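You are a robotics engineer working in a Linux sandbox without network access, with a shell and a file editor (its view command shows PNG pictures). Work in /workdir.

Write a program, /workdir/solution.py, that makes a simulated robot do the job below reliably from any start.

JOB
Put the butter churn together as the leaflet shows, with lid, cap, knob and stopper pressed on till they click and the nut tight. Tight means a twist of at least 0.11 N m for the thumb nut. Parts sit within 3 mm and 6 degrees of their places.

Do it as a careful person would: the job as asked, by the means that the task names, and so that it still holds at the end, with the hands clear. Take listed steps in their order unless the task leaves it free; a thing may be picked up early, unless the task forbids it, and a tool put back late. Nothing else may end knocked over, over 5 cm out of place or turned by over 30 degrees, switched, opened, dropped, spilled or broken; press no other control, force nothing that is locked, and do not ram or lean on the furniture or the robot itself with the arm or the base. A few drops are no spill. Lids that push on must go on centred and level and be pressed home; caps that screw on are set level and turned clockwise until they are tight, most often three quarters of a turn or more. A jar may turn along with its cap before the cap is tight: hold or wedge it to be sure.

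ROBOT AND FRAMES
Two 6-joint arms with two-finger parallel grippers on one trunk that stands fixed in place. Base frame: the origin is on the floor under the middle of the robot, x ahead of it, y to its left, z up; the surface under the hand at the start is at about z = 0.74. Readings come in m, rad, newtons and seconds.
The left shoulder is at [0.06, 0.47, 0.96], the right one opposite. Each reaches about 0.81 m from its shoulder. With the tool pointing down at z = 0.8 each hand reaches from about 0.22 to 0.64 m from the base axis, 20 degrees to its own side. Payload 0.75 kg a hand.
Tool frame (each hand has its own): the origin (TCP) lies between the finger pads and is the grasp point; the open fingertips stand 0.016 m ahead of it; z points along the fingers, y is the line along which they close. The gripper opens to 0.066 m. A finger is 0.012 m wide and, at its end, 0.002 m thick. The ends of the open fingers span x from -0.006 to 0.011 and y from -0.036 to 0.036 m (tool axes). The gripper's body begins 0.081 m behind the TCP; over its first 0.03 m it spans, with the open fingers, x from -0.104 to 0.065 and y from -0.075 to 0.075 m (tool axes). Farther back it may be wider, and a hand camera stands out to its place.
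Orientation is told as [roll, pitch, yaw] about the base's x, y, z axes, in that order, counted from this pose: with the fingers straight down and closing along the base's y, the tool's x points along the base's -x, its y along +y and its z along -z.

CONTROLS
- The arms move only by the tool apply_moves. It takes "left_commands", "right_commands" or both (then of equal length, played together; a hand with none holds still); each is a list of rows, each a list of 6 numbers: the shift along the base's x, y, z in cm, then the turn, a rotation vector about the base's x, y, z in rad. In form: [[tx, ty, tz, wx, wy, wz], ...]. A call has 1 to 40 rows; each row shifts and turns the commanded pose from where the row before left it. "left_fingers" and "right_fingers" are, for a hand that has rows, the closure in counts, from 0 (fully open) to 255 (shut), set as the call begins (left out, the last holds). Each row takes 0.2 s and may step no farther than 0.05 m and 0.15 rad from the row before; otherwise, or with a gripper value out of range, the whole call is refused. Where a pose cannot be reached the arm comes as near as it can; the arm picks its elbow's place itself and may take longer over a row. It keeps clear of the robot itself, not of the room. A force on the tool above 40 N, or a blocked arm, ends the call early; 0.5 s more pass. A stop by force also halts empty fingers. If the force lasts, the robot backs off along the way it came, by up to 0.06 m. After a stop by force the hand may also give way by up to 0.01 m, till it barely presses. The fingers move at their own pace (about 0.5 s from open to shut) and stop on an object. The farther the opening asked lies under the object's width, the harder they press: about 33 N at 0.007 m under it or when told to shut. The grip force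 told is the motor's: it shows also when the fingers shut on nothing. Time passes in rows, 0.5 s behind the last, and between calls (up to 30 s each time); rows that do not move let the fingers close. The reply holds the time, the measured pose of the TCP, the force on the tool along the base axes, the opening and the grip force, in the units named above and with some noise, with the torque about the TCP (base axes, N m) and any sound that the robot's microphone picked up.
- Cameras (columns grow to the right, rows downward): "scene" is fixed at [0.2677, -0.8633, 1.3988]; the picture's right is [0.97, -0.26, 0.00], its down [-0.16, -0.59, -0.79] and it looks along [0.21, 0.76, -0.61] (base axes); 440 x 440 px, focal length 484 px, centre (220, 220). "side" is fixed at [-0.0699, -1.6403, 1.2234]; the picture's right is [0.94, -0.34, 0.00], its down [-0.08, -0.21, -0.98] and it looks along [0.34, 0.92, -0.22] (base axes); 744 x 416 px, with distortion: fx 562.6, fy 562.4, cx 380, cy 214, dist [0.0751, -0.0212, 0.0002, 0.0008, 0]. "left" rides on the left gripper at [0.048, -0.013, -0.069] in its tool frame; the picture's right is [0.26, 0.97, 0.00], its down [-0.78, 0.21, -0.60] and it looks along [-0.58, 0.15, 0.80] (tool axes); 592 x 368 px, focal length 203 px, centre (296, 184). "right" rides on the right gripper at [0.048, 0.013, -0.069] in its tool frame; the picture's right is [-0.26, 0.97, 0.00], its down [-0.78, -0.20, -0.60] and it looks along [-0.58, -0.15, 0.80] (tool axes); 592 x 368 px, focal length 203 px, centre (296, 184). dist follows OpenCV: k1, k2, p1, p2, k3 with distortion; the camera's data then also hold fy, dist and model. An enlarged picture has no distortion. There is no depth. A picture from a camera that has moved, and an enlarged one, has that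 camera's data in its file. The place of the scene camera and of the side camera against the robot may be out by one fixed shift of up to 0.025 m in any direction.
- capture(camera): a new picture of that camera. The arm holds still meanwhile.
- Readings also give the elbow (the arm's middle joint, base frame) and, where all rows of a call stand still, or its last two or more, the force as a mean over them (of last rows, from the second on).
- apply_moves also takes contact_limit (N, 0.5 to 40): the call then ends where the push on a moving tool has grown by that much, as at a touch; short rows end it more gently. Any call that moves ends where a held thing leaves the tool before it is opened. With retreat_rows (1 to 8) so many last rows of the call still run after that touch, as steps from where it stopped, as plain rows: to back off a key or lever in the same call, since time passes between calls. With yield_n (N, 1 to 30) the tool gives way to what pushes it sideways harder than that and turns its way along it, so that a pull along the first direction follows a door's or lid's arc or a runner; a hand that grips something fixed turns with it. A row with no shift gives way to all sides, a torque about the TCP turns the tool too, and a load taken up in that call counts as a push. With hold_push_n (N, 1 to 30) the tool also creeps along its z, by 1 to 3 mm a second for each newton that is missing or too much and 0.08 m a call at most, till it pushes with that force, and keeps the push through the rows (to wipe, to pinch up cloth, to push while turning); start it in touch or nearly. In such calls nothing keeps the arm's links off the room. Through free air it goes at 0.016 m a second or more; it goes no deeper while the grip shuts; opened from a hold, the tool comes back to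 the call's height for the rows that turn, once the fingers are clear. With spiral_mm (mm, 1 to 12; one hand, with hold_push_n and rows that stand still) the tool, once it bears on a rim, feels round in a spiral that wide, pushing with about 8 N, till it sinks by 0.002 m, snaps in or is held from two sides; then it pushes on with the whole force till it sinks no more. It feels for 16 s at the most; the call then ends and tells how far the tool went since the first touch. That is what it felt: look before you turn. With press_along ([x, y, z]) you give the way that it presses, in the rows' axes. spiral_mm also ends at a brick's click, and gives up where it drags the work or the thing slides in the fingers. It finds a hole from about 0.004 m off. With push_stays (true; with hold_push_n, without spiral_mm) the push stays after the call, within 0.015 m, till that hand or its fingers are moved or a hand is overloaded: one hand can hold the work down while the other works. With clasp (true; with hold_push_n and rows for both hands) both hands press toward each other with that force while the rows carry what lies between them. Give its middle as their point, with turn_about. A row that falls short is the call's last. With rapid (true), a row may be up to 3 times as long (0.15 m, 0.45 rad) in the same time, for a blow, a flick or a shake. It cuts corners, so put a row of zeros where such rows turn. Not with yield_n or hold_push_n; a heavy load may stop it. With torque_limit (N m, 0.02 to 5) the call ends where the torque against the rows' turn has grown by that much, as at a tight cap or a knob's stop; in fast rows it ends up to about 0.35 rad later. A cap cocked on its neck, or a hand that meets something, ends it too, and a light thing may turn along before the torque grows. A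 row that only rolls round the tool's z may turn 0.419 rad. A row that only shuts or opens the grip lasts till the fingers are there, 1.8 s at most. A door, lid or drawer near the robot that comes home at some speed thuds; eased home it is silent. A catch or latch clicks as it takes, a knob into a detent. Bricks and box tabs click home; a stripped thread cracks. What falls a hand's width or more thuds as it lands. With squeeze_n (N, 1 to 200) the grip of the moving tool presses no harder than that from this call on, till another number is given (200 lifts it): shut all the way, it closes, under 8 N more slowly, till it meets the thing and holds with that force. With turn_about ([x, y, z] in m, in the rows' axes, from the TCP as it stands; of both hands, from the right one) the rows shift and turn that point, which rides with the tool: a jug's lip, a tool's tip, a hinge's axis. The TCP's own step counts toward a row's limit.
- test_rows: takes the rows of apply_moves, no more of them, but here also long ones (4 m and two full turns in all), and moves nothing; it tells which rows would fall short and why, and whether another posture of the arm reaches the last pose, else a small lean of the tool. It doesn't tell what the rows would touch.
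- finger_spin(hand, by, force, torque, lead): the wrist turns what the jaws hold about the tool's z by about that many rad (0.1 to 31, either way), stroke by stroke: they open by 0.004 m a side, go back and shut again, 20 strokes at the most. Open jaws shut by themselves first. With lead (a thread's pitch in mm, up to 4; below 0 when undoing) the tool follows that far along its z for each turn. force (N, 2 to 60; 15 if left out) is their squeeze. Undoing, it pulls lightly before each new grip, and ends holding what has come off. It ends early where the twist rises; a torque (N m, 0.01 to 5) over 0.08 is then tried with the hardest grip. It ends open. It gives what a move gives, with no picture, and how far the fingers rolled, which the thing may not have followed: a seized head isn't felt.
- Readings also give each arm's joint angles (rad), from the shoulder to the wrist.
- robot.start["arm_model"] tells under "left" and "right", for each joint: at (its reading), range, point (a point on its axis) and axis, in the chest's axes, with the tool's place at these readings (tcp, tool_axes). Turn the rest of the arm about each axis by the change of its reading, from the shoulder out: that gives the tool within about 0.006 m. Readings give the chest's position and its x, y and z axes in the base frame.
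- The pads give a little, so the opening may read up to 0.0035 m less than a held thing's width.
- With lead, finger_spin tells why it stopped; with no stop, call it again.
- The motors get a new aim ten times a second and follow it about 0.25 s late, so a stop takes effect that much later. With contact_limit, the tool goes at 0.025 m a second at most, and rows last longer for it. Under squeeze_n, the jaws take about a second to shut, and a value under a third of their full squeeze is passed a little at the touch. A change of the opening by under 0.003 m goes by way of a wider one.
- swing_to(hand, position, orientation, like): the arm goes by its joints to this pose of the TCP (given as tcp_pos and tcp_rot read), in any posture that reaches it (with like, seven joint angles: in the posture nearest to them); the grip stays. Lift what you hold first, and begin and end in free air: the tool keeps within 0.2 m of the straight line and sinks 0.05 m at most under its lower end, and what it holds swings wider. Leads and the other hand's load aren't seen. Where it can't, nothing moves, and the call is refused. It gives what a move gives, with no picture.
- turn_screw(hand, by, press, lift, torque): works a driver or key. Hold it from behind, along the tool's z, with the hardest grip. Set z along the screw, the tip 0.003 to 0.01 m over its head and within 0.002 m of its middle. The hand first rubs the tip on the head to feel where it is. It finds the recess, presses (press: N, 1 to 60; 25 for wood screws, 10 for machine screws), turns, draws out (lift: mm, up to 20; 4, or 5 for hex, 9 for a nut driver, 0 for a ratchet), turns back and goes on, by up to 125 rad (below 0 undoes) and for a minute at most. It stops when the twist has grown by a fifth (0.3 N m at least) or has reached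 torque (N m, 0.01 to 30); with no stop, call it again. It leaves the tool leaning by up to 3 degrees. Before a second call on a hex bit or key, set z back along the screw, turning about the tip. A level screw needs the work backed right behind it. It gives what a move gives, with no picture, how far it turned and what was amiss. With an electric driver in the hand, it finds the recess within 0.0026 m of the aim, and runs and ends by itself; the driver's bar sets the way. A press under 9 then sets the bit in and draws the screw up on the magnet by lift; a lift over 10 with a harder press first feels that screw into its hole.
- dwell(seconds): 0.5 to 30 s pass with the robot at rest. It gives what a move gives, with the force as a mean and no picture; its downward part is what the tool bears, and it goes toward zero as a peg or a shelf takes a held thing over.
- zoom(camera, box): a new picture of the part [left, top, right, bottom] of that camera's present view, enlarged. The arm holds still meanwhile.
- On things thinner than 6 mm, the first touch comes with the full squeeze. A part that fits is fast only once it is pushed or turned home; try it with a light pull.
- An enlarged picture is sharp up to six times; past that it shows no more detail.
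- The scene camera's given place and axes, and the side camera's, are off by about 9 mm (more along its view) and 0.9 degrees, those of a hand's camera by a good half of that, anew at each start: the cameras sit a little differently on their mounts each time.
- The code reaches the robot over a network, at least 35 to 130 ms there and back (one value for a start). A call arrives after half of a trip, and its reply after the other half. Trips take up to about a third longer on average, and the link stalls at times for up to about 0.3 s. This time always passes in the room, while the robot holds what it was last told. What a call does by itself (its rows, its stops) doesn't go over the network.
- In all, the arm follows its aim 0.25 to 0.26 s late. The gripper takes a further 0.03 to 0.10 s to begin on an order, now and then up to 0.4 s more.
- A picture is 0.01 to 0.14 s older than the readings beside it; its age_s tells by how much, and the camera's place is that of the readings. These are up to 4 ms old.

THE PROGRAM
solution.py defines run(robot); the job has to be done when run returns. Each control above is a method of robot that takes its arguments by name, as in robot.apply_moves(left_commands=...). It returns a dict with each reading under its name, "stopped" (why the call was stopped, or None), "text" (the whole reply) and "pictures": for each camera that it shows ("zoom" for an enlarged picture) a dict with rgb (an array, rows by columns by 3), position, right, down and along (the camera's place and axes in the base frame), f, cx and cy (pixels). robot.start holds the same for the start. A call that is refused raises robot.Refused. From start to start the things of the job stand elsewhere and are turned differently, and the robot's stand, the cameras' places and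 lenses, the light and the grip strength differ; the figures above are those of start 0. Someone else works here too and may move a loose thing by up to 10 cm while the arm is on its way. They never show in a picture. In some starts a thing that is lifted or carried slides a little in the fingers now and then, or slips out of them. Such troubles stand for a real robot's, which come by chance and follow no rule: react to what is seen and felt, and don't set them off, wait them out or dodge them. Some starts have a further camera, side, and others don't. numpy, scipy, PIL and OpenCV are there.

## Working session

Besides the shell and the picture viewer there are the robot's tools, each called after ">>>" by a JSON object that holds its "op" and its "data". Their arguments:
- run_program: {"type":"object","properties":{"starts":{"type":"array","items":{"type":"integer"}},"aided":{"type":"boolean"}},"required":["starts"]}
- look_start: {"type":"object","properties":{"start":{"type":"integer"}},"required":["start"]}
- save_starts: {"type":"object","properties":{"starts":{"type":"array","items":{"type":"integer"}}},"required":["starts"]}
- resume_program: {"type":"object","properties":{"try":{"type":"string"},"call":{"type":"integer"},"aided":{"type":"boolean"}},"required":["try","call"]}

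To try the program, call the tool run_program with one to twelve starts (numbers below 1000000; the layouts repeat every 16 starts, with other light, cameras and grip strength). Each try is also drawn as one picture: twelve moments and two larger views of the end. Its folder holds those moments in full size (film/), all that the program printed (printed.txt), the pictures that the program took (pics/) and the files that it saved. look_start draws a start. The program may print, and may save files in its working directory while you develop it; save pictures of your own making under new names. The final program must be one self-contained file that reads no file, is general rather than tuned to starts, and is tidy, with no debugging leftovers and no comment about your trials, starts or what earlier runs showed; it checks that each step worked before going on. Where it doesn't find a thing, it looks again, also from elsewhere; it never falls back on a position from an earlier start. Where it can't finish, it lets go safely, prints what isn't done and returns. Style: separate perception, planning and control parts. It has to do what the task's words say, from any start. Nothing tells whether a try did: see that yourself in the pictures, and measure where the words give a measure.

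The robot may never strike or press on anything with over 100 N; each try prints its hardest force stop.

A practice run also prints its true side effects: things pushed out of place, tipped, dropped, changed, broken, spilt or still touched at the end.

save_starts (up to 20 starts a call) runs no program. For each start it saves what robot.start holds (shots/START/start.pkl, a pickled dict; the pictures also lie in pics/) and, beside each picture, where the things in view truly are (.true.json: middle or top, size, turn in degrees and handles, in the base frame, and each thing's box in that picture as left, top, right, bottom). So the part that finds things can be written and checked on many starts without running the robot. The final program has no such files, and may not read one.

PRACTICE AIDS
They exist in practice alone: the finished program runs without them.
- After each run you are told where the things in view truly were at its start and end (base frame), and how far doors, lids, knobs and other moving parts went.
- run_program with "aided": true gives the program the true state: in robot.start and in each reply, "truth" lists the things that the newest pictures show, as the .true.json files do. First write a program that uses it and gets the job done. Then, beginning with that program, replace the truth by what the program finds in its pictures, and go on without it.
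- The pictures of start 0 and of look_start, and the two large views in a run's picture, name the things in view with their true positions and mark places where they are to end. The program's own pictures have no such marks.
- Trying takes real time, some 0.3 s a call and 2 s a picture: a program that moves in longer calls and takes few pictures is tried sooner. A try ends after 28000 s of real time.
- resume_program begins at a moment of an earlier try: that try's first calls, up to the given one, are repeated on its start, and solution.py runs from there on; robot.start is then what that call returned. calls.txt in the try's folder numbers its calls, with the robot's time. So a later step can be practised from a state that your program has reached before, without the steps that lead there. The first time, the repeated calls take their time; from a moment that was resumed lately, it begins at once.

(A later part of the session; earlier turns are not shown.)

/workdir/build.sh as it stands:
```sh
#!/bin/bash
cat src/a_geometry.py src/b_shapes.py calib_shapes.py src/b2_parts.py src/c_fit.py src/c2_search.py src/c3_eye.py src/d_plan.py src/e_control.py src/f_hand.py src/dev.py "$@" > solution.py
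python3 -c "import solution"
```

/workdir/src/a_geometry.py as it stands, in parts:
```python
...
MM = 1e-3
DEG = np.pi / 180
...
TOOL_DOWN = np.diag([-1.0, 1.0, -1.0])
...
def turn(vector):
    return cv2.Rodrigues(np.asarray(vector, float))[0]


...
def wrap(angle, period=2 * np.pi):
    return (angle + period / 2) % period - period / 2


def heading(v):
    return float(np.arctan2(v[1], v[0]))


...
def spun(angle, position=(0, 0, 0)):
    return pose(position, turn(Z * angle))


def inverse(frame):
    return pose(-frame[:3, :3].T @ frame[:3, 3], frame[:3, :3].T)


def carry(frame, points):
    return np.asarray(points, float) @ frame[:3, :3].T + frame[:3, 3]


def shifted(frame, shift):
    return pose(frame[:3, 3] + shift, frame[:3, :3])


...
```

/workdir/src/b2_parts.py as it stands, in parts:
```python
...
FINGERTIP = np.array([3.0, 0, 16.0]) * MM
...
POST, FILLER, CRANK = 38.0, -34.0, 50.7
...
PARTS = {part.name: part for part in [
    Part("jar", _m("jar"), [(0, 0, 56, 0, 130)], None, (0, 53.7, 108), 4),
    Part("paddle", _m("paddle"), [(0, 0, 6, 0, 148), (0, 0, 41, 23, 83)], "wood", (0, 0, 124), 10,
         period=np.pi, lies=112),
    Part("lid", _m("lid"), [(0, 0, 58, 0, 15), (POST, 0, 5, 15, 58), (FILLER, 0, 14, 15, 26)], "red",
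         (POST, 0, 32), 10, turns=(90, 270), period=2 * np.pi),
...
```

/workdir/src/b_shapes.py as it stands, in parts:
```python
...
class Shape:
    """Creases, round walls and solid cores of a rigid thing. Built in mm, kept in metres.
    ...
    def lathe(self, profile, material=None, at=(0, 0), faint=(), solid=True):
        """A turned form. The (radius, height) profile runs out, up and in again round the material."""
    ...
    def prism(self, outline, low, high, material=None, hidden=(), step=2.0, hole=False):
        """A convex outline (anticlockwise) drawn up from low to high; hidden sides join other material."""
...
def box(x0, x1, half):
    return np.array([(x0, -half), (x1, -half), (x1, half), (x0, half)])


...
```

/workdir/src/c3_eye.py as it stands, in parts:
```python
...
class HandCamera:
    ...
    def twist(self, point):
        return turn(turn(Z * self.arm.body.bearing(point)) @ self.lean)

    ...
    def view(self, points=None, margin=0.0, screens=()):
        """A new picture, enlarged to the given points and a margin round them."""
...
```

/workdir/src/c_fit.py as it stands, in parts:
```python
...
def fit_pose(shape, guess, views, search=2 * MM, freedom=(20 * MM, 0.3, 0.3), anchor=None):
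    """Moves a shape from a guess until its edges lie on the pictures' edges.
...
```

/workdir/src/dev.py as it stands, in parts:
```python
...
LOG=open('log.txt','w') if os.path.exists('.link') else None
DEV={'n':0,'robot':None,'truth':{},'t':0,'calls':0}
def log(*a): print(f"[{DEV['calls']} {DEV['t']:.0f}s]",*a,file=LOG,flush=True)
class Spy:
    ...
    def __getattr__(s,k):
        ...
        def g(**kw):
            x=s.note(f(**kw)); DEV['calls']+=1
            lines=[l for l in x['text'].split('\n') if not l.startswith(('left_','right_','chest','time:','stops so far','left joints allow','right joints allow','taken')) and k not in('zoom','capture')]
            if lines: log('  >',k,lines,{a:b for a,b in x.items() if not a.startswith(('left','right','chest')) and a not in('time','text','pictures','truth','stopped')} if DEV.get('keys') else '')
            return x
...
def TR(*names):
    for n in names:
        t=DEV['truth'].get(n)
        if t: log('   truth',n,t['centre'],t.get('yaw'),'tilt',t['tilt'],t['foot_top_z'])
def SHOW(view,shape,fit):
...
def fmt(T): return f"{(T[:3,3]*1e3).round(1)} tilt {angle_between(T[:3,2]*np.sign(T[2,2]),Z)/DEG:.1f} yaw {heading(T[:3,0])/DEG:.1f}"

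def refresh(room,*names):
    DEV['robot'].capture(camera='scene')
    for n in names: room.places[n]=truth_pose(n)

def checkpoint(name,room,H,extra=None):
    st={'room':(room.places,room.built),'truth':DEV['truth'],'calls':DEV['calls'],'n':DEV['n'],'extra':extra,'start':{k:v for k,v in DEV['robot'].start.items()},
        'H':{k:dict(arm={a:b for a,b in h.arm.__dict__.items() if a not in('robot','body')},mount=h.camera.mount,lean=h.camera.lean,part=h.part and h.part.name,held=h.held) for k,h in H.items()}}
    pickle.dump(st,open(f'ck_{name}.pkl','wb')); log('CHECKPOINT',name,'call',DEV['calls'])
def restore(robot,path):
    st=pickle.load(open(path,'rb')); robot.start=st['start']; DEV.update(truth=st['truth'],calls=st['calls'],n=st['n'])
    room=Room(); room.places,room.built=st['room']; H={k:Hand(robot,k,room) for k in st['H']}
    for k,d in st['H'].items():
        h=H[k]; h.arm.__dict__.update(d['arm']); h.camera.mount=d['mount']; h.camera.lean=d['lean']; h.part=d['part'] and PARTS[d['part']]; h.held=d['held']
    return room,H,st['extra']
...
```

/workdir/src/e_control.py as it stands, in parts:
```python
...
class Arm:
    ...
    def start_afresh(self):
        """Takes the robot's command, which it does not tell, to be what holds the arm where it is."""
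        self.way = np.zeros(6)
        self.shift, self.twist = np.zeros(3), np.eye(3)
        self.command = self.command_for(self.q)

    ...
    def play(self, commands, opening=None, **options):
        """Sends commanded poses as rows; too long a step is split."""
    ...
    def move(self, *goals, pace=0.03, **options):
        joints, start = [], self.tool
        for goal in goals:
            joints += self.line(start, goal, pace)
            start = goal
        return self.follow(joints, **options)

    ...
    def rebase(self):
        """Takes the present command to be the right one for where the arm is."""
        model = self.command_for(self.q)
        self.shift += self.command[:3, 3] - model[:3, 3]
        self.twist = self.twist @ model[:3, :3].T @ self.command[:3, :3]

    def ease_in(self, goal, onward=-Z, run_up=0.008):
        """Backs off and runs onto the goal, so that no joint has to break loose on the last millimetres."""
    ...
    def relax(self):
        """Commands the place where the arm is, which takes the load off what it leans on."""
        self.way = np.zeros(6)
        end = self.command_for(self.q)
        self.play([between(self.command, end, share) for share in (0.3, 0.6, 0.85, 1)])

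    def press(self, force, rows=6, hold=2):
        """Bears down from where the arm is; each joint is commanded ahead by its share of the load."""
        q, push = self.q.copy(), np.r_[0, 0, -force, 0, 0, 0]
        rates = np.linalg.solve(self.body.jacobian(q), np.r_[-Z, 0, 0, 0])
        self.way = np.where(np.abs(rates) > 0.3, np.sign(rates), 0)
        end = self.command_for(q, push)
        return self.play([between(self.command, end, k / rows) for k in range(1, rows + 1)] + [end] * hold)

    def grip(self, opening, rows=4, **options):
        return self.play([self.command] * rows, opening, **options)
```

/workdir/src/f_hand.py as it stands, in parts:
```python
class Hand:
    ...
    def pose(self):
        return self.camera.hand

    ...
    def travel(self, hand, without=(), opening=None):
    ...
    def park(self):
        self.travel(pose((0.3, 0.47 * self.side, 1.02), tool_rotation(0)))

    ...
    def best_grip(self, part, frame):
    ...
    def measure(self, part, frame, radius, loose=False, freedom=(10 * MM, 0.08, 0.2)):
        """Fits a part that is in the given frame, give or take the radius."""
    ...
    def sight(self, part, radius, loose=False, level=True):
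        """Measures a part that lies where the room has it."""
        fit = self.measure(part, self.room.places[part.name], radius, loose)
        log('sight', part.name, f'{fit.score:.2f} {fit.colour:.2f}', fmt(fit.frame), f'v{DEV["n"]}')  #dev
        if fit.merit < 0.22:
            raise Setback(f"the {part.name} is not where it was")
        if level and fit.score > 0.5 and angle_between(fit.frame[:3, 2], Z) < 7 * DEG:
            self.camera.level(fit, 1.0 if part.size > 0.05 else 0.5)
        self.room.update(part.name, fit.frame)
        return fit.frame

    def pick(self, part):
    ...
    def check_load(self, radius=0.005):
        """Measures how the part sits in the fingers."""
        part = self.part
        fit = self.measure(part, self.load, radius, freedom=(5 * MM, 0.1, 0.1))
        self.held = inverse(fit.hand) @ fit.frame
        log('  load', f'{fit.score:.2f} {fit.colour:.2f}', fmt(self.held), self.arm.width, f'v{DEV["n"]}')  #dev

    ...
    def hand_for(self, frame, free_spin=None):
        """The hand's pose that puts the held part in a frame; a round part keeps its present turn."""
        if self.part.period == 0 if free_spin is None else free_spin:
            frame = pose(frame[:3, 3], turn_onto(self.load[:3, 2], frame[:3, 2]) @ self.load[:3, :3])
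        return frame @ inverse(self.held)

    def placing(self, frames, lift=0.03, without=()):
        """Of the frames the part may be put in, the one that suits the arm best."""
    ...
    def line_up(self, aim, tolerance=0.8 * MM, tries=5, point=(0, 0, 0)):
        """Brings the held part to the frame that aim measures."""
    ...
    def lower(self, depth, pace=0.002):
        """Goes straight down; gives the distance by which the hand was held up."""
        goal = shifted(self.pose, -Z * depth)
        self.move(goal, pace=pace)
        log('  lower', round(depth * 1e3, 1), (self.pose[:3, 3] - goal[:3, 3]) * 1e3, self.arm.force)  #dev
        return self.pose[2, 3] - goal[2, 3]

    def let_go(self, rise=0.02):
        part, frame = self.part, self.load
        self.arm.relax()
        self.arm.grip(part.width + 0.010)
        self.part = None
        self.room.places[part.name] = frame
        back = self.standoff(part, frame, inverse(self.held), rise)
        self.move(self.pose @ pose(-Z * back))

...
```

View /workdir/tmp/a.png

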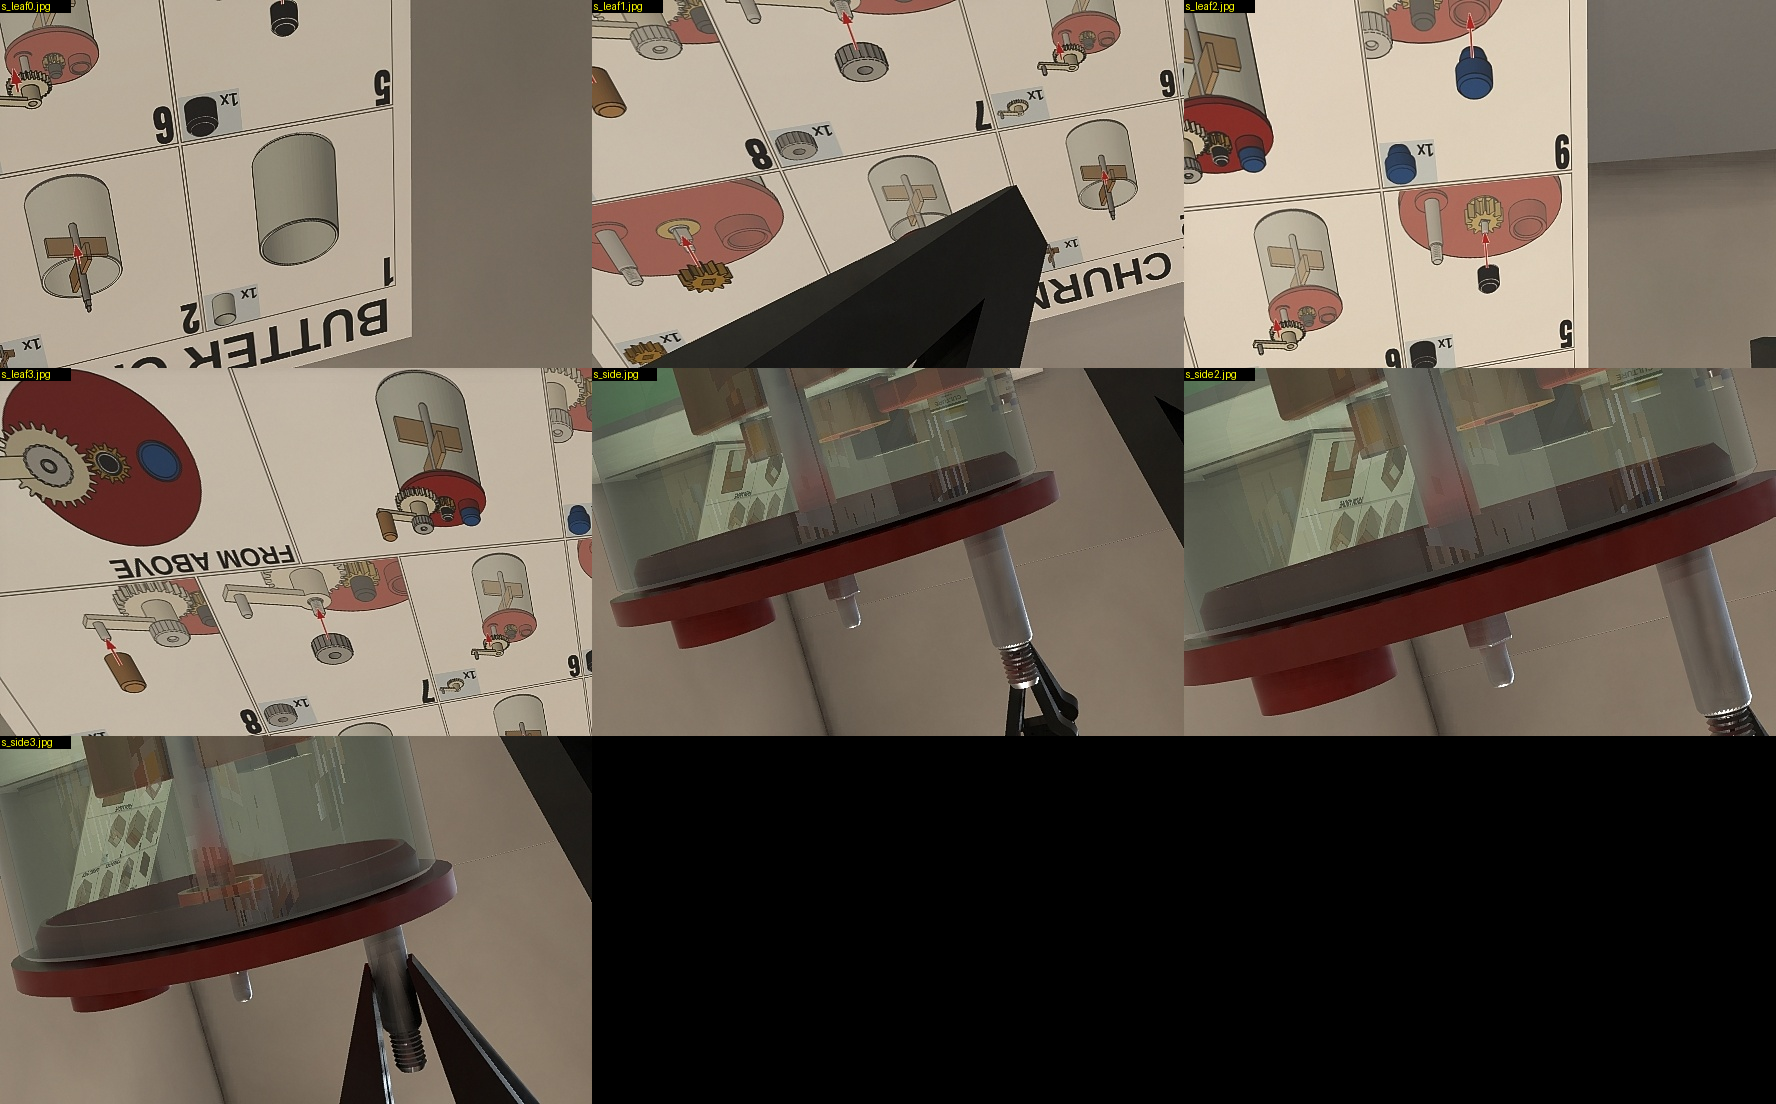

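```bash
cd /workdir && python3 - <<'E'
p='src/dev.py'; s=open(p).read()
s=s.replace("            lines=[l for l in","            if LOG and DEV.get('full'): open('full.txt','a').write(f\"## {DEV['calls']} {k}\\n{x['text']}\\n\")\n            lines=[l for l in")
open(p,'w').write(s)
E
cat > job3.py <<'E'

def run(robot):
    robot=Spy(robot); DEV['keys']=True; DEV['full']=True
    room,H,_=restore(robot,'/workdir/runs/021_start0/ck_lidon.pkl'); h=H['left']; o=H['right']; L=PARTS['lid']
    for F in (0,10,15,20,25):
        if F: h.arm.press(F); log('press',F,h.arm.force)
        h.arm.relax(); h.lower(-.012); h.check_load(); TR('lid','jar')
        if DEV['truth']['jar']['centre'][2]>.807: break
        h.lower(.014)
E
./build.sh job3.py
```

```text
(no output)
```

>>> {"op": "resume_program", "data": {"try": "021_start0", "call": 97, "aided": true}}

```text
start 0: the program ran to its end; ended at 191 s after 24 calls; force stops 0; side effects: churn lid is still touched; picture: runs/023_start0/film.png
truly, at the start (base frame, m): churn jar middle [0.438, -0.024, 0.805], turned 177.0 degrees; churn paddle middle [0.423, 0.212, 0.822], turned 142.0 degrees; small gear middle [0.576, -0.279, 0.753], turned -115.0 degrees; crank wheel middle [0.628, -0.395, 0.771], turned 19.0 degrees; churn lid middle [0.442, 0.406, 0.777], turned -101.0 degrees; shaft cap middle [0.461, -0.371, 0.754], turned 146.0 degrees; thumb nut middle [0.622, -0.189, 0.754], turned 154.0 degrees; crank knob middle [0.658, -0.096, 0.756], turned -125.0 degrees; filler stopper middle [0.559, -0.525, 0.751], turned -61.0 degrees; parts board middle [0.535, 0.319, 0.753], turned -84.0 degrees; parts board middle [0.572, -0.337, 0.744], turned -90.0 degrees
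truly, at the end (base frame, m): churn jar middle [0.289, -0.003, 0.805], turned 138.0 degrees; churn paddle middle [0.289, -0.003, 0.822], turned 122.0 degrees; small gear middle [0.576, -0.279, 0.753], turned -115.0 degrees; crank wheel middle [0.628, -0.395, 0.771], turned 19.0 degrees; churn lid middle [0.289, -0.003, 0.892], turned 172.0 degrees; shaft cap middle [0.461, -0.371, 0.754], turned 146.0 degrees; thumb nut middle [0.622, -0.189, 0.754], turned 154.0 degrees; crank knob middle [0.658, -0.096, 0.756], turned -125.0 degrees; filler stopper middle [0.559, -0.525, 0.751], turned -61.0 degrees; parts board middle [0.572, -0.337, 0.744], turned -90.0 degrees
```

```bash
cd /workdir && cut -c1-260 runs/023_start0/log.txt | tail -34; cut -d: -f1 runs/023_start0/full.txt | grep -v '##' | cut -c1-100| sort | uniq -c
```

```text
[99 152s]   lower -12.0 [-0.3  1.  -3.2] [ -0.2  -2.4 -10.3]
[100 152s]   load 0.69 0.86 [ 1.7 37.9 49.5] tilt 0.5 yaw -88.0 0.0094 v33
[100 152s]    truth lid [0.289, -0.001, 0.901] 180.0 tilt 1 [0.871, 0.931]
[100 152s]    truth jar [0.289, -0.003, 0.805] 138.0 tilt 0 [0.74, 0.87]
[101 155s]   lower 14.0 [0.49 0.42 4.37] [ 0.3 -2.  10.1]
[102 157s] press 10 [ 1.16 -4.66 13.51]
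[104 161s]   lower -12.0 [ 0.2  1.  -2.6] [ 1.3 -2.9 -8.7]
[105 161s]   load 0.70 0.85 [-0.2 37.9 49.3] tilt 0.4 yaw -85.4 0.0093 v34
[105 161s]    truth lid [0.289, -0.002, 0.901] 177.0 tilt 1 [0.872, 0.93]
[105 161s]    truth jar [0.289, -0.003, 0.805] 138.0 tilt 0 [0.74, 0.87]
[106 164s]   lower 14.0 [0.41 0.2  3.56] [  4.5 -11.2  13.4]
[107 166s] press 15 [  5.56 -14.16  22.78]
[109 170s]   lower -12.0 [ 0.2  1.1 -2.7] [ 1.  -2.7 -8.6]
[110 170s]   load 0.69 0.84 [-0.8 37.8 49. ] tilt 0.5 yaw -84.3 0.0093 v35
[110 170s]    truth lid [0.289, -0.002, 0.901] 176.0 tilt 1 [0.871, 0.93]
[110 170s]    truth jar [0.289, -0.003, 0.805] 138.0 tilt 0 [0.74, 0.87]
[111 173s]   lower 14.0 [0.93 0.22 4.6 ] [ 0.7 -4.   9.4]
[112 175s] press 20 [  5.27 -13.89  22.94]
[114 179s]   lower -12.0 [ 0.4  0.4 -2.9] [-0.2 -2.4 -8.6]
[115 179s]   load 0.68 0.85 [-2.8 37.7 47.1] tilt 0.4 yaw -82.2 0.0091 v36
[115 179s]    truth lid [0.289, -0.002, 0.901] 174.0 tilt 1 [0.872, 0.931]
[115 179s]    truth jar [0.289, -0.003, 0.805] 138.0 tilt 0 [0.74, 0.87]
[116 182s]   lower 14.0 [0.92 0.57 3.87] [ 2.  -7.8 10.5]
[117 184s] press 25 [ 1.78 -4.68 22.58]
[119 188s]   lower -12.0 [ 0.   1.1 -1.8] [  0.6  -2.2 -10.2]
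[120 188s]   load 0.67 0.84 [-4.6 37.5 44.4] tilt 0.3 yaw -80.5 0.0091 v37
[120 188s]    truth lid [0.288, -0.002, 0.901] 172.0 tilt 1 [0.872, 0.931]
[120 188s]    truth jar [0.289, -0.003, 0.805] 138.0 tilt 0 [0.74, 0.87]
[121 191s]   lower 14.0 [ 0.62 -0.34  3.21] [  3.5 -11.4  12.5]
      1 1.58 times; it has an f, cx and cy of its own
      2 1.59 times; it has an f, cx and cy of its own
      1 1.60 times; it has an f, cx and cy of its own
      1 1.61 times; it has an f, cx and cy of its own
     19 chest axes
     19 chest position
     19 left joints allow a turn about the tool's z of
     19 left_contact_force
     19 left_elbow
     19 left_grip_force
     19 left_grip_width
     19 left_joint angles
      4 left_mean force
     19 left_moment
     19 left_tcp_pos
     19 left_tcp_rot
     19 right_contact_force
     19 right_elbow
     19 right_grip_force
     19 right_grip_width
     19 right_joint angles
      4 right_mean force
     19 right_moment
     19 right_tcp_pos
     19 right_tcp_rot
     19 time
```

```bash
cd /workdir && grep "stopped" runs/020_start0/log.txt
```

```text
[123 185s]   > apply_moves {'stopped': 'stopped in row 4 (left hand): the force on the tool passed its limit at 40 N (the readings are from after the stop); the commanded pose is now the measured one'}
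[124 185s] ['stops so far: 1, the hardest at 40 N', 'stopped in row 4 (left hand): the force on the tool passed its limit at 40 N (the readings are from after the stop); the commanded pose is now the measured one']
[127 188s]   > apply_moves {'stopped': 'stopped in row 3 (left hand): the force on the tool passed its limit at 40 N (the readings are from after the stop); the commanded pose is now the measured one'}
[128 188s] ['stops so far: 2, the hardest at 40 N', 'stopped in row 3 (left hand): the force on the tool passed its limit at 40 N (the readings are from after the stop); the commanded pose is now the measured one']
```

```bash
cd /workdir && cat > job3.py <<'E'

def run(robot):
    robot=Spy(robot); DEV['keys']=True; DEV['full']=True
    room,H,_=restore(robot,'/workdir/runs/021_start0/ck_lid.pkl'); h=H['left']; L=PARTS['lid']
    del room.places['jar'],room.places['paddle']; room.built=[]
    def at(z): return room.places['lid']@pose((0,0,z*MM),TOOL_DOWN@turn(Z*np.pi))@pose(-FINGERTIP)
    for F in (8,14,20,26,30):
        h.travel(at(60),opening=.026); h.sight(L,.008); h.move(at(25)); h.sight(L,.005); h.ease_in(at(17)); h.sight(L,.005)
        down=[float(v) for v in h.camera.twist(h.pose[:3,3]).T@-Z]
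        r=h.arm.play([h.arm.command]*10,hold_push_n=F,press_along=down); log('push',F,h.arm.force,(inverse(room.places['lid'])@h.pose@pose(FINGERTIP))[:3,3]*1e3)
        h.sight(L,.004); TR('lid','jar')
        p0=h.arm.tool.copy(); h.arm.play([h.arm.command]*4); log('after still rows',(h.arm.tool[:3,3]-p0[:3,3])*1e3,h.arm.force)
        h.arm.command=h.arm.tool.copy(); h.move(at(60)); log('off',(h.pose[:3,3]-at(60)[:3,3])*1e3)
        h.pick(L); TR('lid','jar'); 
        if DEV['truth']['jar']['centre'][2]>.807: break
        h.lower(.026); h.let_go()
E
./build.sh job3.py
```

```text
(no output)
```

>>> {"op": "resume_program", "data": {"try": "021_start0", "call": 103, "aided": true}}

```text
start 0: the program ran to its end; ended at 200 s after 30 calls; force stops 0; side effects: churn lid is still touched; picture: runs/024_start0/film.png
truly, at the start (base frame, m): churn jar middle [0.438, -0.024, 0.805], turned 177.0 degrees; churn paddle middle [0.423, 0.212, 0.822], turned 142.0 degrees; small gear middle [0.576, -0.279, 0.753], turned -115.0 degrees; crank wheel middle [0.628, -0.395, 0.771], turned 19.0 degrees; churn lid middle [0.442, 0.406, 0.777], turned -101.0 degrees; shaft cap middle [0.461, -0.371, 0.754], turned 146.0 degrees; thumb nut middle [0.622, -0.189, 0.754], turned 154.0 degrees; crank knob middle [0.658, -0.096, 0.756], turned -125.0 degrees; filler stopper middle [0.559, -0.525, 0.751], turned -61.0 degrees; parts board middle [0.535, 0.319, 0.753], turned -84.0 degrees; parts board middle [0.572, -0.337, 0.744], turned -90.0 degrees
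truly, at the end (base frame, m): churn jar middle [0.284, 0.0, 0.82], turned 137.0 degrees; churn paddle middle [0.285, -0.001, 0.837], turned 122.0 degrees; small gear middle [0.576, -0.279, 0.753], turned -115.0 degrees; crank wheel middle [0.628, -0.395, 0.771], turned 19.0 degrees; churn lid middle [0.289, -0.002, 0.907], turned 179.0 degrees; shaft cap middle [0.461, -0.371, 0.754], turned 146.0 degrees; thumb nut middle [0.622, -0.189, 0.754], turned 154.0 degrees; crank knob middle [0.658, -0.096, 0.756], turned -125.0 degrees; filler stopper middle [0.559, -0.525, 0.751], turned -61.0 degrees; parts board middle [0.572, -0.337, 0.744], turned -90.0 degrees
```

```bash
cd /workdir && grep -v "sight\|miss\|load\|grip" runs/024_start0/log.txt | tail -44; cut -d: -f1 runs/024_start0/full.txt | grep -v '##\|times\|^left\|^right\|^chest' | sort | uniq -c
```

```text
[110 168s] push 8 [ 0.25 -2.11 11.31] [-0.9   1.09 14.26]
[111 168s]    truth lid [0.289, -0.003, 0.891] 180.0 tilt 1 [0.862, 0.921]
[111 168s]    truth jar [0.289, -0.003, 0.805] 138.0 tilt 0 [0.74, 0.87]
[112 170s] after still rows [ 0.02  0.03 -0.19] [-0.75 -0.28 11.33]
[113 172s]   > apply_moves ['heard: snap'] {'heard': 'snap'}
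[113 172s] off [1.6  0.09 3.16]
[133 200s]    truth lid [0.289, -0.002, 0.907] 179.0 tilt 3 [0.874, 0.939]
[133 200s]    truth jar [0.284, 0.0, 0.82] 137.0 tilt 3 [0.751, 0.889]
      1 heard
     17 time
```

```bash
cd /workdir && grep -l "heard" runs/*/log.txt; grep "heard" runs/0*/log.txt | cut -c1-200; grep -A9 "^## 11[0-3]" runs/024_start0/full.txt | grep -v "right\|elbow\|grip\|joint"; head -16 runs/024_start0/log.txt
```

```text
runs/024_start0/log.txt
runs/024_start0/log.txt:[113 172s]   > apply_moves ['heard: snap'] {'heard': 'snap'}
## 110 apply_moves
time: 168.4
left_tcp_pos: [0.291, -0.0109, 0.8924]
left_tcp_rot: [-0.032, -0.051, -0.042]
left_contact_force: [-0.3, -0.7, 10.6]
left_mean force: [0.25, -2.11, 11.31]
left_moment: [0.28, 0.14, 0.04]
--
## 111 zoom
1.50 times; it has an f, cx and cy of its own
## 112 apply_moves
time: 170.0
left_tcp_pos: [0.2911, -0.0109, 0.8925]
left_tcp_rot: [-0.032, -0.051, -0.042]
left_contact_force: [-0.9, -0.4, 11.1]
left_mean force: [-0.75, -0.28, 11.33]
left_moment: [0.27, 0.2, 0.07]
--
## 113 apply_moves
time: 172.4
left_tcp_pos: [0.2924, -0.0108, 0.9408]
left_tcp_rot: [-0.04, -0.058, -0.051]
left_contact_force: [-0.3, -1.2, -7.0]
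left_moment: [-0.26, -0.22, -0.03]
[105 161s] sight lid 0.69 1.00 [288.  -10.7 861.4] tilt 0.7 yaw 177.7 v35
[107 163s] sight lid 0.70 0.97 [287.3  -9.9 861.9] tilt 0.0 yaw 177.5 v36
[109 166s] sight lid 0.67 0.93 [287.3  -9.8 862.1] tilt 0.0 yaw 177.4 v37
[110 168s] push 8 [ 0.25 -2.11 11.31] [-0.9   1.09 14.26]
[111 168s] sight lid 0.68 0.95 [288.  -11.1 861.6] tilt 0.7 yaw 177.4 v38
[111 168s]    truth lid [0.289, -0.003, 0.891] 180.0 tilt 1 [0.862, 0.921]
[111 168s]    truth jar [0.289, -0.003, 0.805] 138.0 tilt 0 [0.74, 0.87]
[112 170s] after still rows [ 0.02  0.03 -0.19] [-0.75 -0.28 11.33]
[113 172s]   > apply_moves ['heard: snap'] {'heard': 'snap'}
[113 172s] off [1.6  0.09 3.16]
[116 177s] sight lid 0.74 0.92 [285.8 -12.1 861.4] tilt 1.4 yaw 177.8 v39
[118 179s] sight lid 0.69 0.92 [287.  -14.8 861.8] tilt 0.0 yaw 177.8 v40
[120 183s] sight lid 0.65 0.88 [286.7 -14.8 861.6] tilt 0.1 yaw 177.6 v41
[120 183s]   miss [-1.05  0.14 -4.64] 0.3
[122 185s] sight lid 0.68 0.87 [286.9 -14.8 861.7] tilt 0.1 yaw 177.6 v42
[122 185s]   miss [-0.97 -0.28 -1.71] 0.3
```

```bash
cd /workdir && cat > job3.py <<'E'

def run(robot):
    robot=Spy(robot); DEV['keys']=True; DEV['full']=True
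    room,H,_=restore(robot,'/workdir/runs/021_start0/ck_lid.pkl'); h=H['left']; L=PARTS['lid']
    room.built=['jar','paddle','lid']
    def at(z): return room.places['lid']@pose((0,0,z*MM),TOOL_DOWN@turn(Z*np.pi))@pose(-FINGERTIP)
    h.travel(at(60),opening=.017); h.sight(L,.008); h.move(at(25)); h.sight(L,.005); h.ease_in(at(18)); h.sight(L,.005)
    down=[float(v) for v in h.camera.twist(h.pose[:3,3]).T@-Z]
    for F in (3,5,7,9,11,13,16,20,24):
        r=h.arm.play([h.arm.command]*6,hold_push_n=F,press_along=down); log('push',F,h.arm.force,(inverse(room.places['lid'])@h.pose@pose(FINGERTIP))[:3,3]*1e3)
        f=h.measure(L,room.places['lid'],.004); log(fmt(f.frame)); TR('lid')
        if r.get('heard'): break
    h.arm.start_afresh(); h.move(at(60)); log('off',(h.pose[:3,3]-at(60)[:3,3])*1e3); h.sight(L,.008); TR('lid')
    checkpoint('lid',room,H)
E
./build.sh job3.py
```

```text
(no output)
```

>>> {"op": "resume_program", "data": {"try": "021_start0", "call": 103, "aided": true}}

```text
start 0: the program ran to its end; ended at 181 s after 20 calls; force stops 0; side effects: none; picture: runs/025_start0/film.png
truly, at the start (base frame, m): churn jar middle [0.438, -0.024, 0.805], turned 177.0 degrees; churn paddle middle [0.423, 0.212, 0.822], turned 142.0 degrees; small gear middle [0.576, -0.279, 0.753], turned -115.0 degrees; crank wheel middle [0.628, -0.395, 0.771], turned 19.0 degrees; churn lid middle [0.442, 0.406, 0.777], turned -101.0 degrees; shaft cap middle [0.461, -0.371, 0.754], turned 146.0 degrees; thumb nut middle [0.622, -0.189, 0.754], turned 154.0 degrees; crank knob middle [0.658, -0.096, 0.756], turned -125.0 degrees; filler stopper middle [0.559, -0.525, 0.751], turned -61.0 degrees; parts board middle [0.535, 0.319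, 0.753], turned -84.0 degrees; parts board middle [0.572, -0.337, 0.744], turned -90.0 degrees
truly, at the end (base frame, m): churn jar middle [0.289, -0.003, 0.805], turned 138.0 degrees; churn paddle middle [0.289, -0.003, 0.822], turned 122.0 degrees; small gear middle [0.576, -0.279, 0.753], turned -115.0 degrees; crank wheel middle [0.628, -0.395, 0.771], turned 19.0 degrees; churn lid middle [0.289, -0.003, 0.891], turned 180.0 degrees; shaft cap middle [0.461, -0.371, 0.754], turned 146.0 degrees; thumb nut middle [0.622, -0.189, 0.754], turned 154.0 degrees; crank knob middle [0.658, -0.096, 0.756], turned -125.0 degrees; filler stopper middle [0.559, -0.525, 0.751], turned -61.0 degrees; parts board middle [0.572, -0.337, 0.744], turned -90.0 degrees; parts board middle [0.535, 0.319, 0.753], turned -84.0 degrees
```

```bash
cd /workdir && cat runs/025_start0/log.txt
```

```text
[105 161s] sight lid 0.69 1.00 [287.8 -10.5 861.6] tilt 0.7 yaw 177.7 v35
[107 163s] sight lid 0.70 0.97 [287.2 -10.  862.1] tilt 0.0 yaw 177.4 v36
[109 166s] sight lid 0.68 0.97 [287.4  -9.9 862.1] tilt 0.0 yaw 177.3 v37
[110 168s] push 3 [ 1.6  -4.88  9.89] [-0.97  0.81 15.68]
[111 168s] [287.8 -10.7 861.8] tilt 0.2 yaw 177.4
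[111 168s]    truth lid [0.289, -0.003, 0.892] 180.0 tilt 0 [0.863, 0.921]
[112 170s] push 5 [ 1.96 -5.2   9.02] [-1.07  0.71 15.78]
[113 170s] [287.9 -10.7 861.9] tilt 0.2 yaw 177.3
[113 170s]    truth lid [0.289, -0.003, 0.892] 180.0 tilt 0 [0.863, 0.921]
[114 172s] push 7 [ 2.16 -5.02 11.6 ] [-1.18  0.92 15.28]
[115 172s] [288.1 -10.9 861.5] tilt 0.7 yaw 177.3
[115 172s]    truth lid [0.289, -0.003, 0.891] 180.0 tilt 1 [0.862, 0.921]
[116 174s] push 9 [ 2.66 -6.63 13.1 ] [-1.3   1.02 15.38]
[117 174s] [288.1 -11.  861.4] tilt 0.7 yaw 177.3
[117 174s]    truth lid [0.29, -0.003, 0.891] 180.0 tilt 1 [0.862, 0.921]
[118 176s] push 11 [ 3.01 -7.84 15.05] [-1.3   1.15 15.28]
[119 176s] [288.1 -11.1 861.3] tilt 0.7 yaw 177.2
[119 176s]    truth lid [0.29, -0.003, 0.891] 180.0 tilt 1 [0.862, 0.921]
[120 178s]   > apply_moves ['heard: snap'] {'heard': 'snap'}
[120 178s] push 13 [ 1.76 -5.54 16.42] [-1.1   1.16 14.78]
[121 178s] [287.7 -10.6 860.6] tilt 0.0 yaw 177.2
[121 178s]    truth lid [0.289, -0.003, 0.891] 180.0 tilt 0 [0.862, 0.92]
[122 181s] off [ -0.99   3.71 -19.39]
[123 181s] sight lid 0.70 0.98 [287.6 -10.2 860.6] tilt 0.0 yaw 177.5 v44
[123 181s]    truth lid [0.289, -0.003, 0.891] 180.0 tilt 0 [0.862, 0.92]
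[123 181s] CHECKPOINT lid call 123
```

```bash
cd /workdir && python3 - <<'E'
p='src/f_hand.py'; s=open(p).read()
s=s.replace('''    def let_go(self''','''    def bear_down(self, force, rows=6, **options):
        """Pushes straight down with a force; tells whether something clicked."""
        down = self.camera.twist(self.pose[:3, 3]).T @ -Z
        reply = self.arm.play([self.arm.command] * rows, hold_push_n=force, press_along=[float(v) for v in down], **options)
        log('  push', force, self.arm.force, self.pose[:3, 3] * 1e3)  #dev
        return any(word in str(reply.get("heard")) for word in ("snap", "click"))

    def let_go(self''')
open(p,'w').write(s)
E
cat > job4.py <<'E'


def choose(H,room,n): return min(H.values(),key=lambda h:h.best_grip(PARTS[n],room.places[n])[0])
def fetch(H,room,n):
    h=choose(H,room,n); log('=====',n,h.name)
    o=H['left' if h.name=='right' else 'right']
    if abs(o.pose[1,3])<.4: o.park()
    try: h.pick(PARTS[n])
    except Setback as e:
        log(e); h.camera.view(); refresh(room,n); h.pick(PARTS[n])
    return h
LID=PARTS['lid']
def rel(room,F): return fmt(inverse(room.places['lid'])@F)
def bring(h,room,seats,rise):
    """seats: frames in the lid's frame"""
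    L=room.places['lid']; f=h.placing([L@s for s in seats],lift=rise+.03); seat=inverse(L)@f
    h.travel(shifted(f,Z*(rise+.025))@inverse(h.held)); h.check_load(); h.sight(LID,.02,loose=True)
    h.arm.rebase(); h.move(h.hand_for(shifted(room.places['lid']@seat,Z*rise)),pace=.005)
    return seat
def aim_at(h,room,seat,rise):
    def aim(): return shifted(h.sight(LID,.004)@seat,Z*rise)
    return aim
def report(h,room):
    h.check_load(); h.sight(LID,.004); log('  REL',h.part.name,rel(room,h.load)); TR(h.part.name,'lid')
def after(h,room,n):
    h.sight(LID,.005); f=h.measure(PARTS[n],room.places[n],.005); log('  AFTER',n,f'{f.score:.2f}',rel(room,f.frame),f'v{DEV["n"]}'); TR(n,'lid','paddle'); room.places[n]=f.frame; room.built.append(n)
SQ=Shape().prism(box(-3.2,3.2,3.2),129.8,139.3,step=.7).lathe([(2.6,139.3),(2.6,145.6),(1.7,147.8),(0,147.8)])
def do_gear(H,room):
    h=fetch(H,room,'gear')
    yaw=heading((inverse(room.places['lid'])@room.places['paddle'])[:3,0])
    seat=bring(h,room,[spun(yaw+k*np.pi/2,(0,0,.0158)) for k in range(4)],.045)
    L=h.sight(LID,.004); P=L@spun(yaw,(0,0,-.114)); v=h.camera.view(carry(P,SQ.creases[::5,:3]),.004,[(h.part.shape,h.load)])
    for a in np.arange(-45,45,15):
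        f=fit_pose(SQ,P@spun(a*DEG),[v],1*MM,(.7*MM,1e-4,.2)); log('square',a,f'{f.score:.2f}',rel(room,f.frame))
        if a==0: SHOW(v,SQ,f); seat=seat@spun(wrap(heading((inverse(L@seat)@f.frame)[:3,0]),np.pi/2))
    h.move(h.hand_for(shifted(L@seat,Z*.021)),pace=.005)
    h.line_up(aim_at(h,room,seat,.021)); checkpoint('gear_over',room,H,seat)
    h.arm.rebase(); h.lower(.01); report(h,room); h.lower(.014); report(h,room)
    h.let_go(); after(h,room,'gear')
def snap_on(h,room,seat,rise):
    n=h.part.name
    h.line_up(aim_at(h,room,seat,rise)); checkpoint(n+'_over',room,H_,seat)
    h.arm.rebase(); h.lower(rise+.001); report(h,room)
    for F in (4,7,10,13,16,20):
        ok=h.bear_down(F); report(h,room)
        if ok: break
    h.arm.grip(h.part.width+.01); room.places[n]=h.load; h.part=None
    h.move(shifted(h.pose,Z*.06)); h.arm.rebase(); after(h,room,n)
def rounds(at): return [spun(a,np.array(at)*MM) for a in np.arange(0,360,15)*DEG]
def do_cap(H,room):
    h=fetch(H,room,'cap'); seat=bring(h,room,rounds((0,0,25.4)),.012); snap_on(h,room,seat,.012)
def wheel_seats(room):
    g=heading((inverse(room.places['lid'])@room.places['gear'])[:3,0])+15*DEG
    # a gear tooth at g on the line of centres needs a wheel gap there
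    w=np.pi+np.pi/26-wrap(g,np.pi/6)*12/26
    return [spun(w+k*np.pi/13,(POST*MM,0,.0162)) for k in range(26) if 38*DEG<abs(wrap(w+k*np.pi/13-np.pi))<66*DEG]
def do_wheel(H,room):
    h=fetch(H,room,'wheel'); seat=bring(h,room,wheel_seats(room),.045)
    h.line_up(aim_at(h,room,seat,.045)); checkpoint('wheel_over',room,H,seat)
    h.arm.rebase(); h.lower(.016); report(h,room); h.lower(.016); report(h,room); log('seat',fmt(seat)); h.lower(.016); report(h,room)
    h.let_go(); after(h,room,'wheel')
def run(robot):
    global H_
    robot=Spy(robot); DEV['full']=True; DEV['keep']=True
    room,H,_=restore(robot,RESUME); H_=H
    H['left'].arm.rebase()
    for n in ORDER:
        if n not in room.built: globals()['do_'+n](H,room); checkpoint(n,room,H)
ORDER=['gear','cap','wheel']
RESUME='/workdir/runs/025_start0/ck_lid.pkl'
E
./build.sh job4.py
```

```text
(no output)
```

>>> {"op": "resume_program", "data": {"try": "025_start0", "call": 123, "aided": true}}

```text
start 0: the program crashed; ended at 348 s after 128 calls; force stops 0; side effects: none; picture: runs/026_start0/film.png
truly, at the start (base frame, m): churn jar middle [0.438, -0.024, 0.805], turned 177.0 degrees; churn paddle middle [0.423, 0.212, 0.822], turned 142.0 degrees; small gear middle [0.576, -0.279, 0.753], turned -115.0 degrees; crank wheel middle [0.628, -0.395, 0.771], turned 19.0 degrees; churn lid middle [0.442, 0.406, 0.777], turned -101.0 degrees; shaft cap middle [0.461, -0.371, 0.754], turned 146.0 degrees; thumb nut middle [0.622, -0.189, 0.754], turned 154.0 degrees; crank knob middle [0.658, -0.096, 0.756], turned -125.0 degrees; filler stopper middle [0.559, -0.525, 0.751], turned -61.0 degrees; parts board middle [0.535, 0.319, 0.753], turned -84.0 degrees; parts board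 middle [0.572, -0.337, 0.744], turned -90.0 degrees
truly, at the end (base frame, m): churn jar middle [0.288, -0.001, 0.805], turned 140.0 degrees; churn paddle middle [0.288, -0.001, 0.822], turned 126.0 degrees; small gear middle [0.288, -0.001, 0.883], turned 35.0 degrees; crank wheel middle [0.27, 0.072, 0.754], turned 41.0 degrees; churn lid middle [0.288, -0.001, 0.891], turned -178.0 degrees; shaft cap middle [0.288, -0.001, 0.895], turned -179.0 degrees; thumb nut middle [0.622, -0.189, 0.754], turned 154.0 degrees; crank knob middle [0.658, -0.096, 0.756], turned -125.0 degrees; filler stopper middle [0.559, -0.525, 0.751], turned -61.0 degrees; parts board middle [0.535, 0.319, 0.753], turned -84.0 degrees
Traceback (most recent call last):
  File "solution.py", line 1503, in run
    if n not in room.built: globals()['do_'+n](H,room); checkpoint(n,room,H)
                            ~~~~~~~~~~~~~~~~~~^^^^^^^^
  File "solution.py", line 1496, in do_wheel
    h.let_go(); after(h,room,'wheel')
                ~~~~~^^^^^^^^^^^^^^^^
  File "solution.py", line 1461, in after
    h.sight(LID,.005); f=h.measure(PARTS[n],room.places[n],.005); log('  AFTER',n,f'{f.score:.2f}',rel(room,f.frame),f'v{DEV["n"]}'); TR(n,'lid','paddle'); room.places[n]=f.frame; room.built.append(n)
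    ~~~~~~~^^^^^^^^^^
  File "solution.py", line 1270, in sight
    raise Setback(f"the {part.name} is not where it was")
<run_path>.Setback: the lid is not where it was
```

```bash
cd /workdir && grep -v "  miss\|sight\|  load" runs/026_start0/log.txt | cut -c1-170
```

```text
[123 181s] ===== gear right
[143 211s]   gripped 0.0252 32.7 [ 2.9 -0.2 17.8] tilt 0.2 yaw -60.2
[152 224s] square -45 0.33 [  -0.1    0.1 -114. ] tilt 0.0 yaw -104.5
[152 224s] square -30 0.33 [  -0.    -0.  -114.6] tilt 0.0 yaw -94.8
[152 224s] square -15 0.46 [   0.4   -0.2 -113.7] tilt 0.0 yaw -62.6
[152 224s] square 0 0.54 [   0.3   -0.5 -113.7] tilt 0.0 yaw -56.1
[152 224s] square 15 0.52 [   0.2   -0.4 -113.8] tilt 0.0 yaw -56.1
[152 224s] square 30 0.35 [  -0.    -0.1 -113.6] tilt 0.0 yaw -30.5
[154 226s]   line up [-0.52  1.62 -1.23] [-0.01  0.02  0.29]
[156 229s]   line up [-0.25  1.86 -2.06] [0.13 0.1  0.09]
[158 231s]   line up [0.28 0.28 1.92] [ 0.19 -0.19  0.12]
[158 231s] CHECKPOINT gear_over call 158
[159 234s]   lower 10.0 [-0.45  0.37 -1.36] [2.7 4.4 4.5]
[161 234s]   REL gear [-0.5 -1.2 27. ] tilt 0.5 yaw -145.8
[161 234s]    truth gear [0.29, -0.002, 0.895] 34.0 tilt 0 [0.89, 0.9]
[161 234s]    truth lid [0.289, -0.003, 0.891] 180.0 tilt 0 [0.862, 0.92]
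[162 237s]   lower 14.0 [-1.05  0.09  1.69] [ 2.1  3.9 11.8]
[164 237s]   REL gear [-0.1 -1.5 14.4] tilt 0.1 yaw -145.6
[164 237s]    truth gear [0.29, -0.002, 0.883] 34.0 tilt 0 [0.878, 0.887]
[164 237s]    truth lid [0.289, -0.003, 0.891] 180.0 tilt 0 [0.862, 0.92]
[169 242s]   AFTER gear 0.80 [ 0.6 -0.7 13.6] tilt 2.1 yaw -145.8 v65
[169 242s]    truth gear [0.289, -0.003, 0.883] 34.0 tilt 2 [0.877, 0.888]
[169 242s]    truth lid [0.289, -0.003, 0.891] 180.0 tilt 0 [0.862, 0.92]
[169 242s]    truth paddle [0.289, -0.003, 0.822] 124.0 tilt 0 [0.748, 0.896]
[169 242s] CHECKPOINT gear call 169
[169 242s] ===== cap right
[180 258s]   gripped 0.0149 33.0 [ 2.5 -0.8 20.1] tilt 0.2 yaw 44.9
[189 269s]   line up [-1.1  -0.29 -0.78] [ 0.03  0.03 -0.  ]
[191 271s]   line up [-0.51  0.84  0.6 ] [ 0.36  0.15 -0.  ]
[193 274s]   line up [-0.31 -0.33  1.44] [ 0.11  0.01 -0.  ]
[193 274s] CHECKPOINT cap_over call 193
[194 277s]   lower 13.0 [-0.21  1.14  1.03] [2.2 4.6 8.1]
[197 277s]   REL cap [ 0.4 -0.4 27.1] tilt 0.2 yaw 0.2
[197 277s]    truth cap [0.289, -0.002, 0.896] 179.0 tilt 0 [0.889, 0.902]
[197 277s]    truth lid [0.289, -0.003, 0.891] 180.0 tilt 0 [0.862, 0.92]
[198 279s]   push 4 [2.73 4.7  9.34] [288.7  -0.6 911. ]
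[201 279s]   REL cap [ 0.3 -0.8 27. ] tilt 0.2 yaw 0.2
[201 279s]    truth cap [0.289, -0.002, 0.895] 179.0 tilt 0 [0.889, 0.902]
[201 279s]    truth lid [0.289, -0.003, 0.891] 180.0 tilt 0 [0.862, 0.92]
[202 281s]   > apply_moves ['heard: snap'] 
[202 281s]   push 7 [ 4.58  8.28 11.05] [288.5  -1.1 910.1]
[205 281s]   REL cap [ 0.2 -0.5 26.1] tilt 0.2 yaw 0.3
[205 281s]    truth cap [0.289, -0.002, 0.894] 179.0 tilt 0 [0.888, 0.901]
[205 281s]    truth lid [0.289, -0.003, 0.891] 180.0 tilt 0 [0.862, 0.92]
[210 286s]   AFTER cap 0.97 [ 0.1 -0.1 26.1] tilt 0.0 yaw -0.3 v82
[210 286s]    truth cap [0.289, -0.003, 0.895] 179.0 tilt 0 [0.888, 0.901]
[210 286s]    truth lid [0.289, -0.003, 0.891] 180.0 tilt 0 [0.862, 0.92]
[210 286s]    truth paddle [0.289, -0.003, 0.822] 124.0 tilt 0 [0.748, 0.896]
[210 286s] CHECKPOINT cap call 210
[210 286s] ===== wheel right
[221 304s]   gripped 0.0206 33.5 [ 3.5  0.1 30.6] tilt 0.1 yaw 179.9
[228 318s]   line up [-0.58 -2.8  -0.15] [-0.34  0.19  4.73]
[230 320s]   line up [-1.15 -2.36 -1.26] [0.02 0.06 4.15]
[232 323s]   line up [-0.8  -3.99  1.13] [ 0.23 -0.1   5.52]
[234 326s]   line up [-0.63 -3.13 -0.01] [0.18 0.16 4.88]
[236 328s]   line up [-1.38 -0.95 -0.68] [0.03 0.24 3.24]
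[238 330s]   line up [-1.71 -4.49  0.04] [0.02 0.2  6.3 ]
[238 330s] CHECKPOINT wheel_over call 238
[239 334s]   lower 16.0 [2.11 2.57 8.92] [ 7.7 13.3 17.3]
[241 334s]   REL wheel [37.5  0.6 61. ] tilt 4.5 yaw -132.3
[241 334s]    truth wheel [0.274, 0.022, 0.935] 16.0 tilt 17 [0.901, 0.97]
[241 334s]    truth lid [0.289, -0.003, 0.891] 180.0 tilt 0 [0.862, 0.92]
[242 337s]   lower 16.0 [2.58 0.5  7.54] [ 4.4  6.  10.7]
[244 337s]   REL wheel [32.2 -9.  52.3] tilt 9.3 yaw -131.2
[244 337s]    truth wheel [0.274, 0.026, 0.921] 36.0 tilt 42 [0.871, 0.971]
[244 337s]    truth lid [0.282, -0.004, 0.893] -179.0 tilt 3 [0.861, 0.925]
[244 337s] seat [38.   0.  16.2] tilt 0.0 yaw -140.4
[245 341s]   lower 16.0 [3.22 1.31 5.62] [ 5.4  8.  11.8]
[247 341s]   REL wheel [ 22.6 -18.3  35.3] tilt 19.4 yaw -135.1
[247 341s]    truth wheel [0.277, 0.029, 0.91] 42.0 tilt 46 [0.857, 0.962]
[247 341s]    truth lid [0.28, -0.003, 0.894] -179.0 tilt 3 [0.861, 0.926]
[250 348s]   > apply_moves ['heard: thud'] 
```

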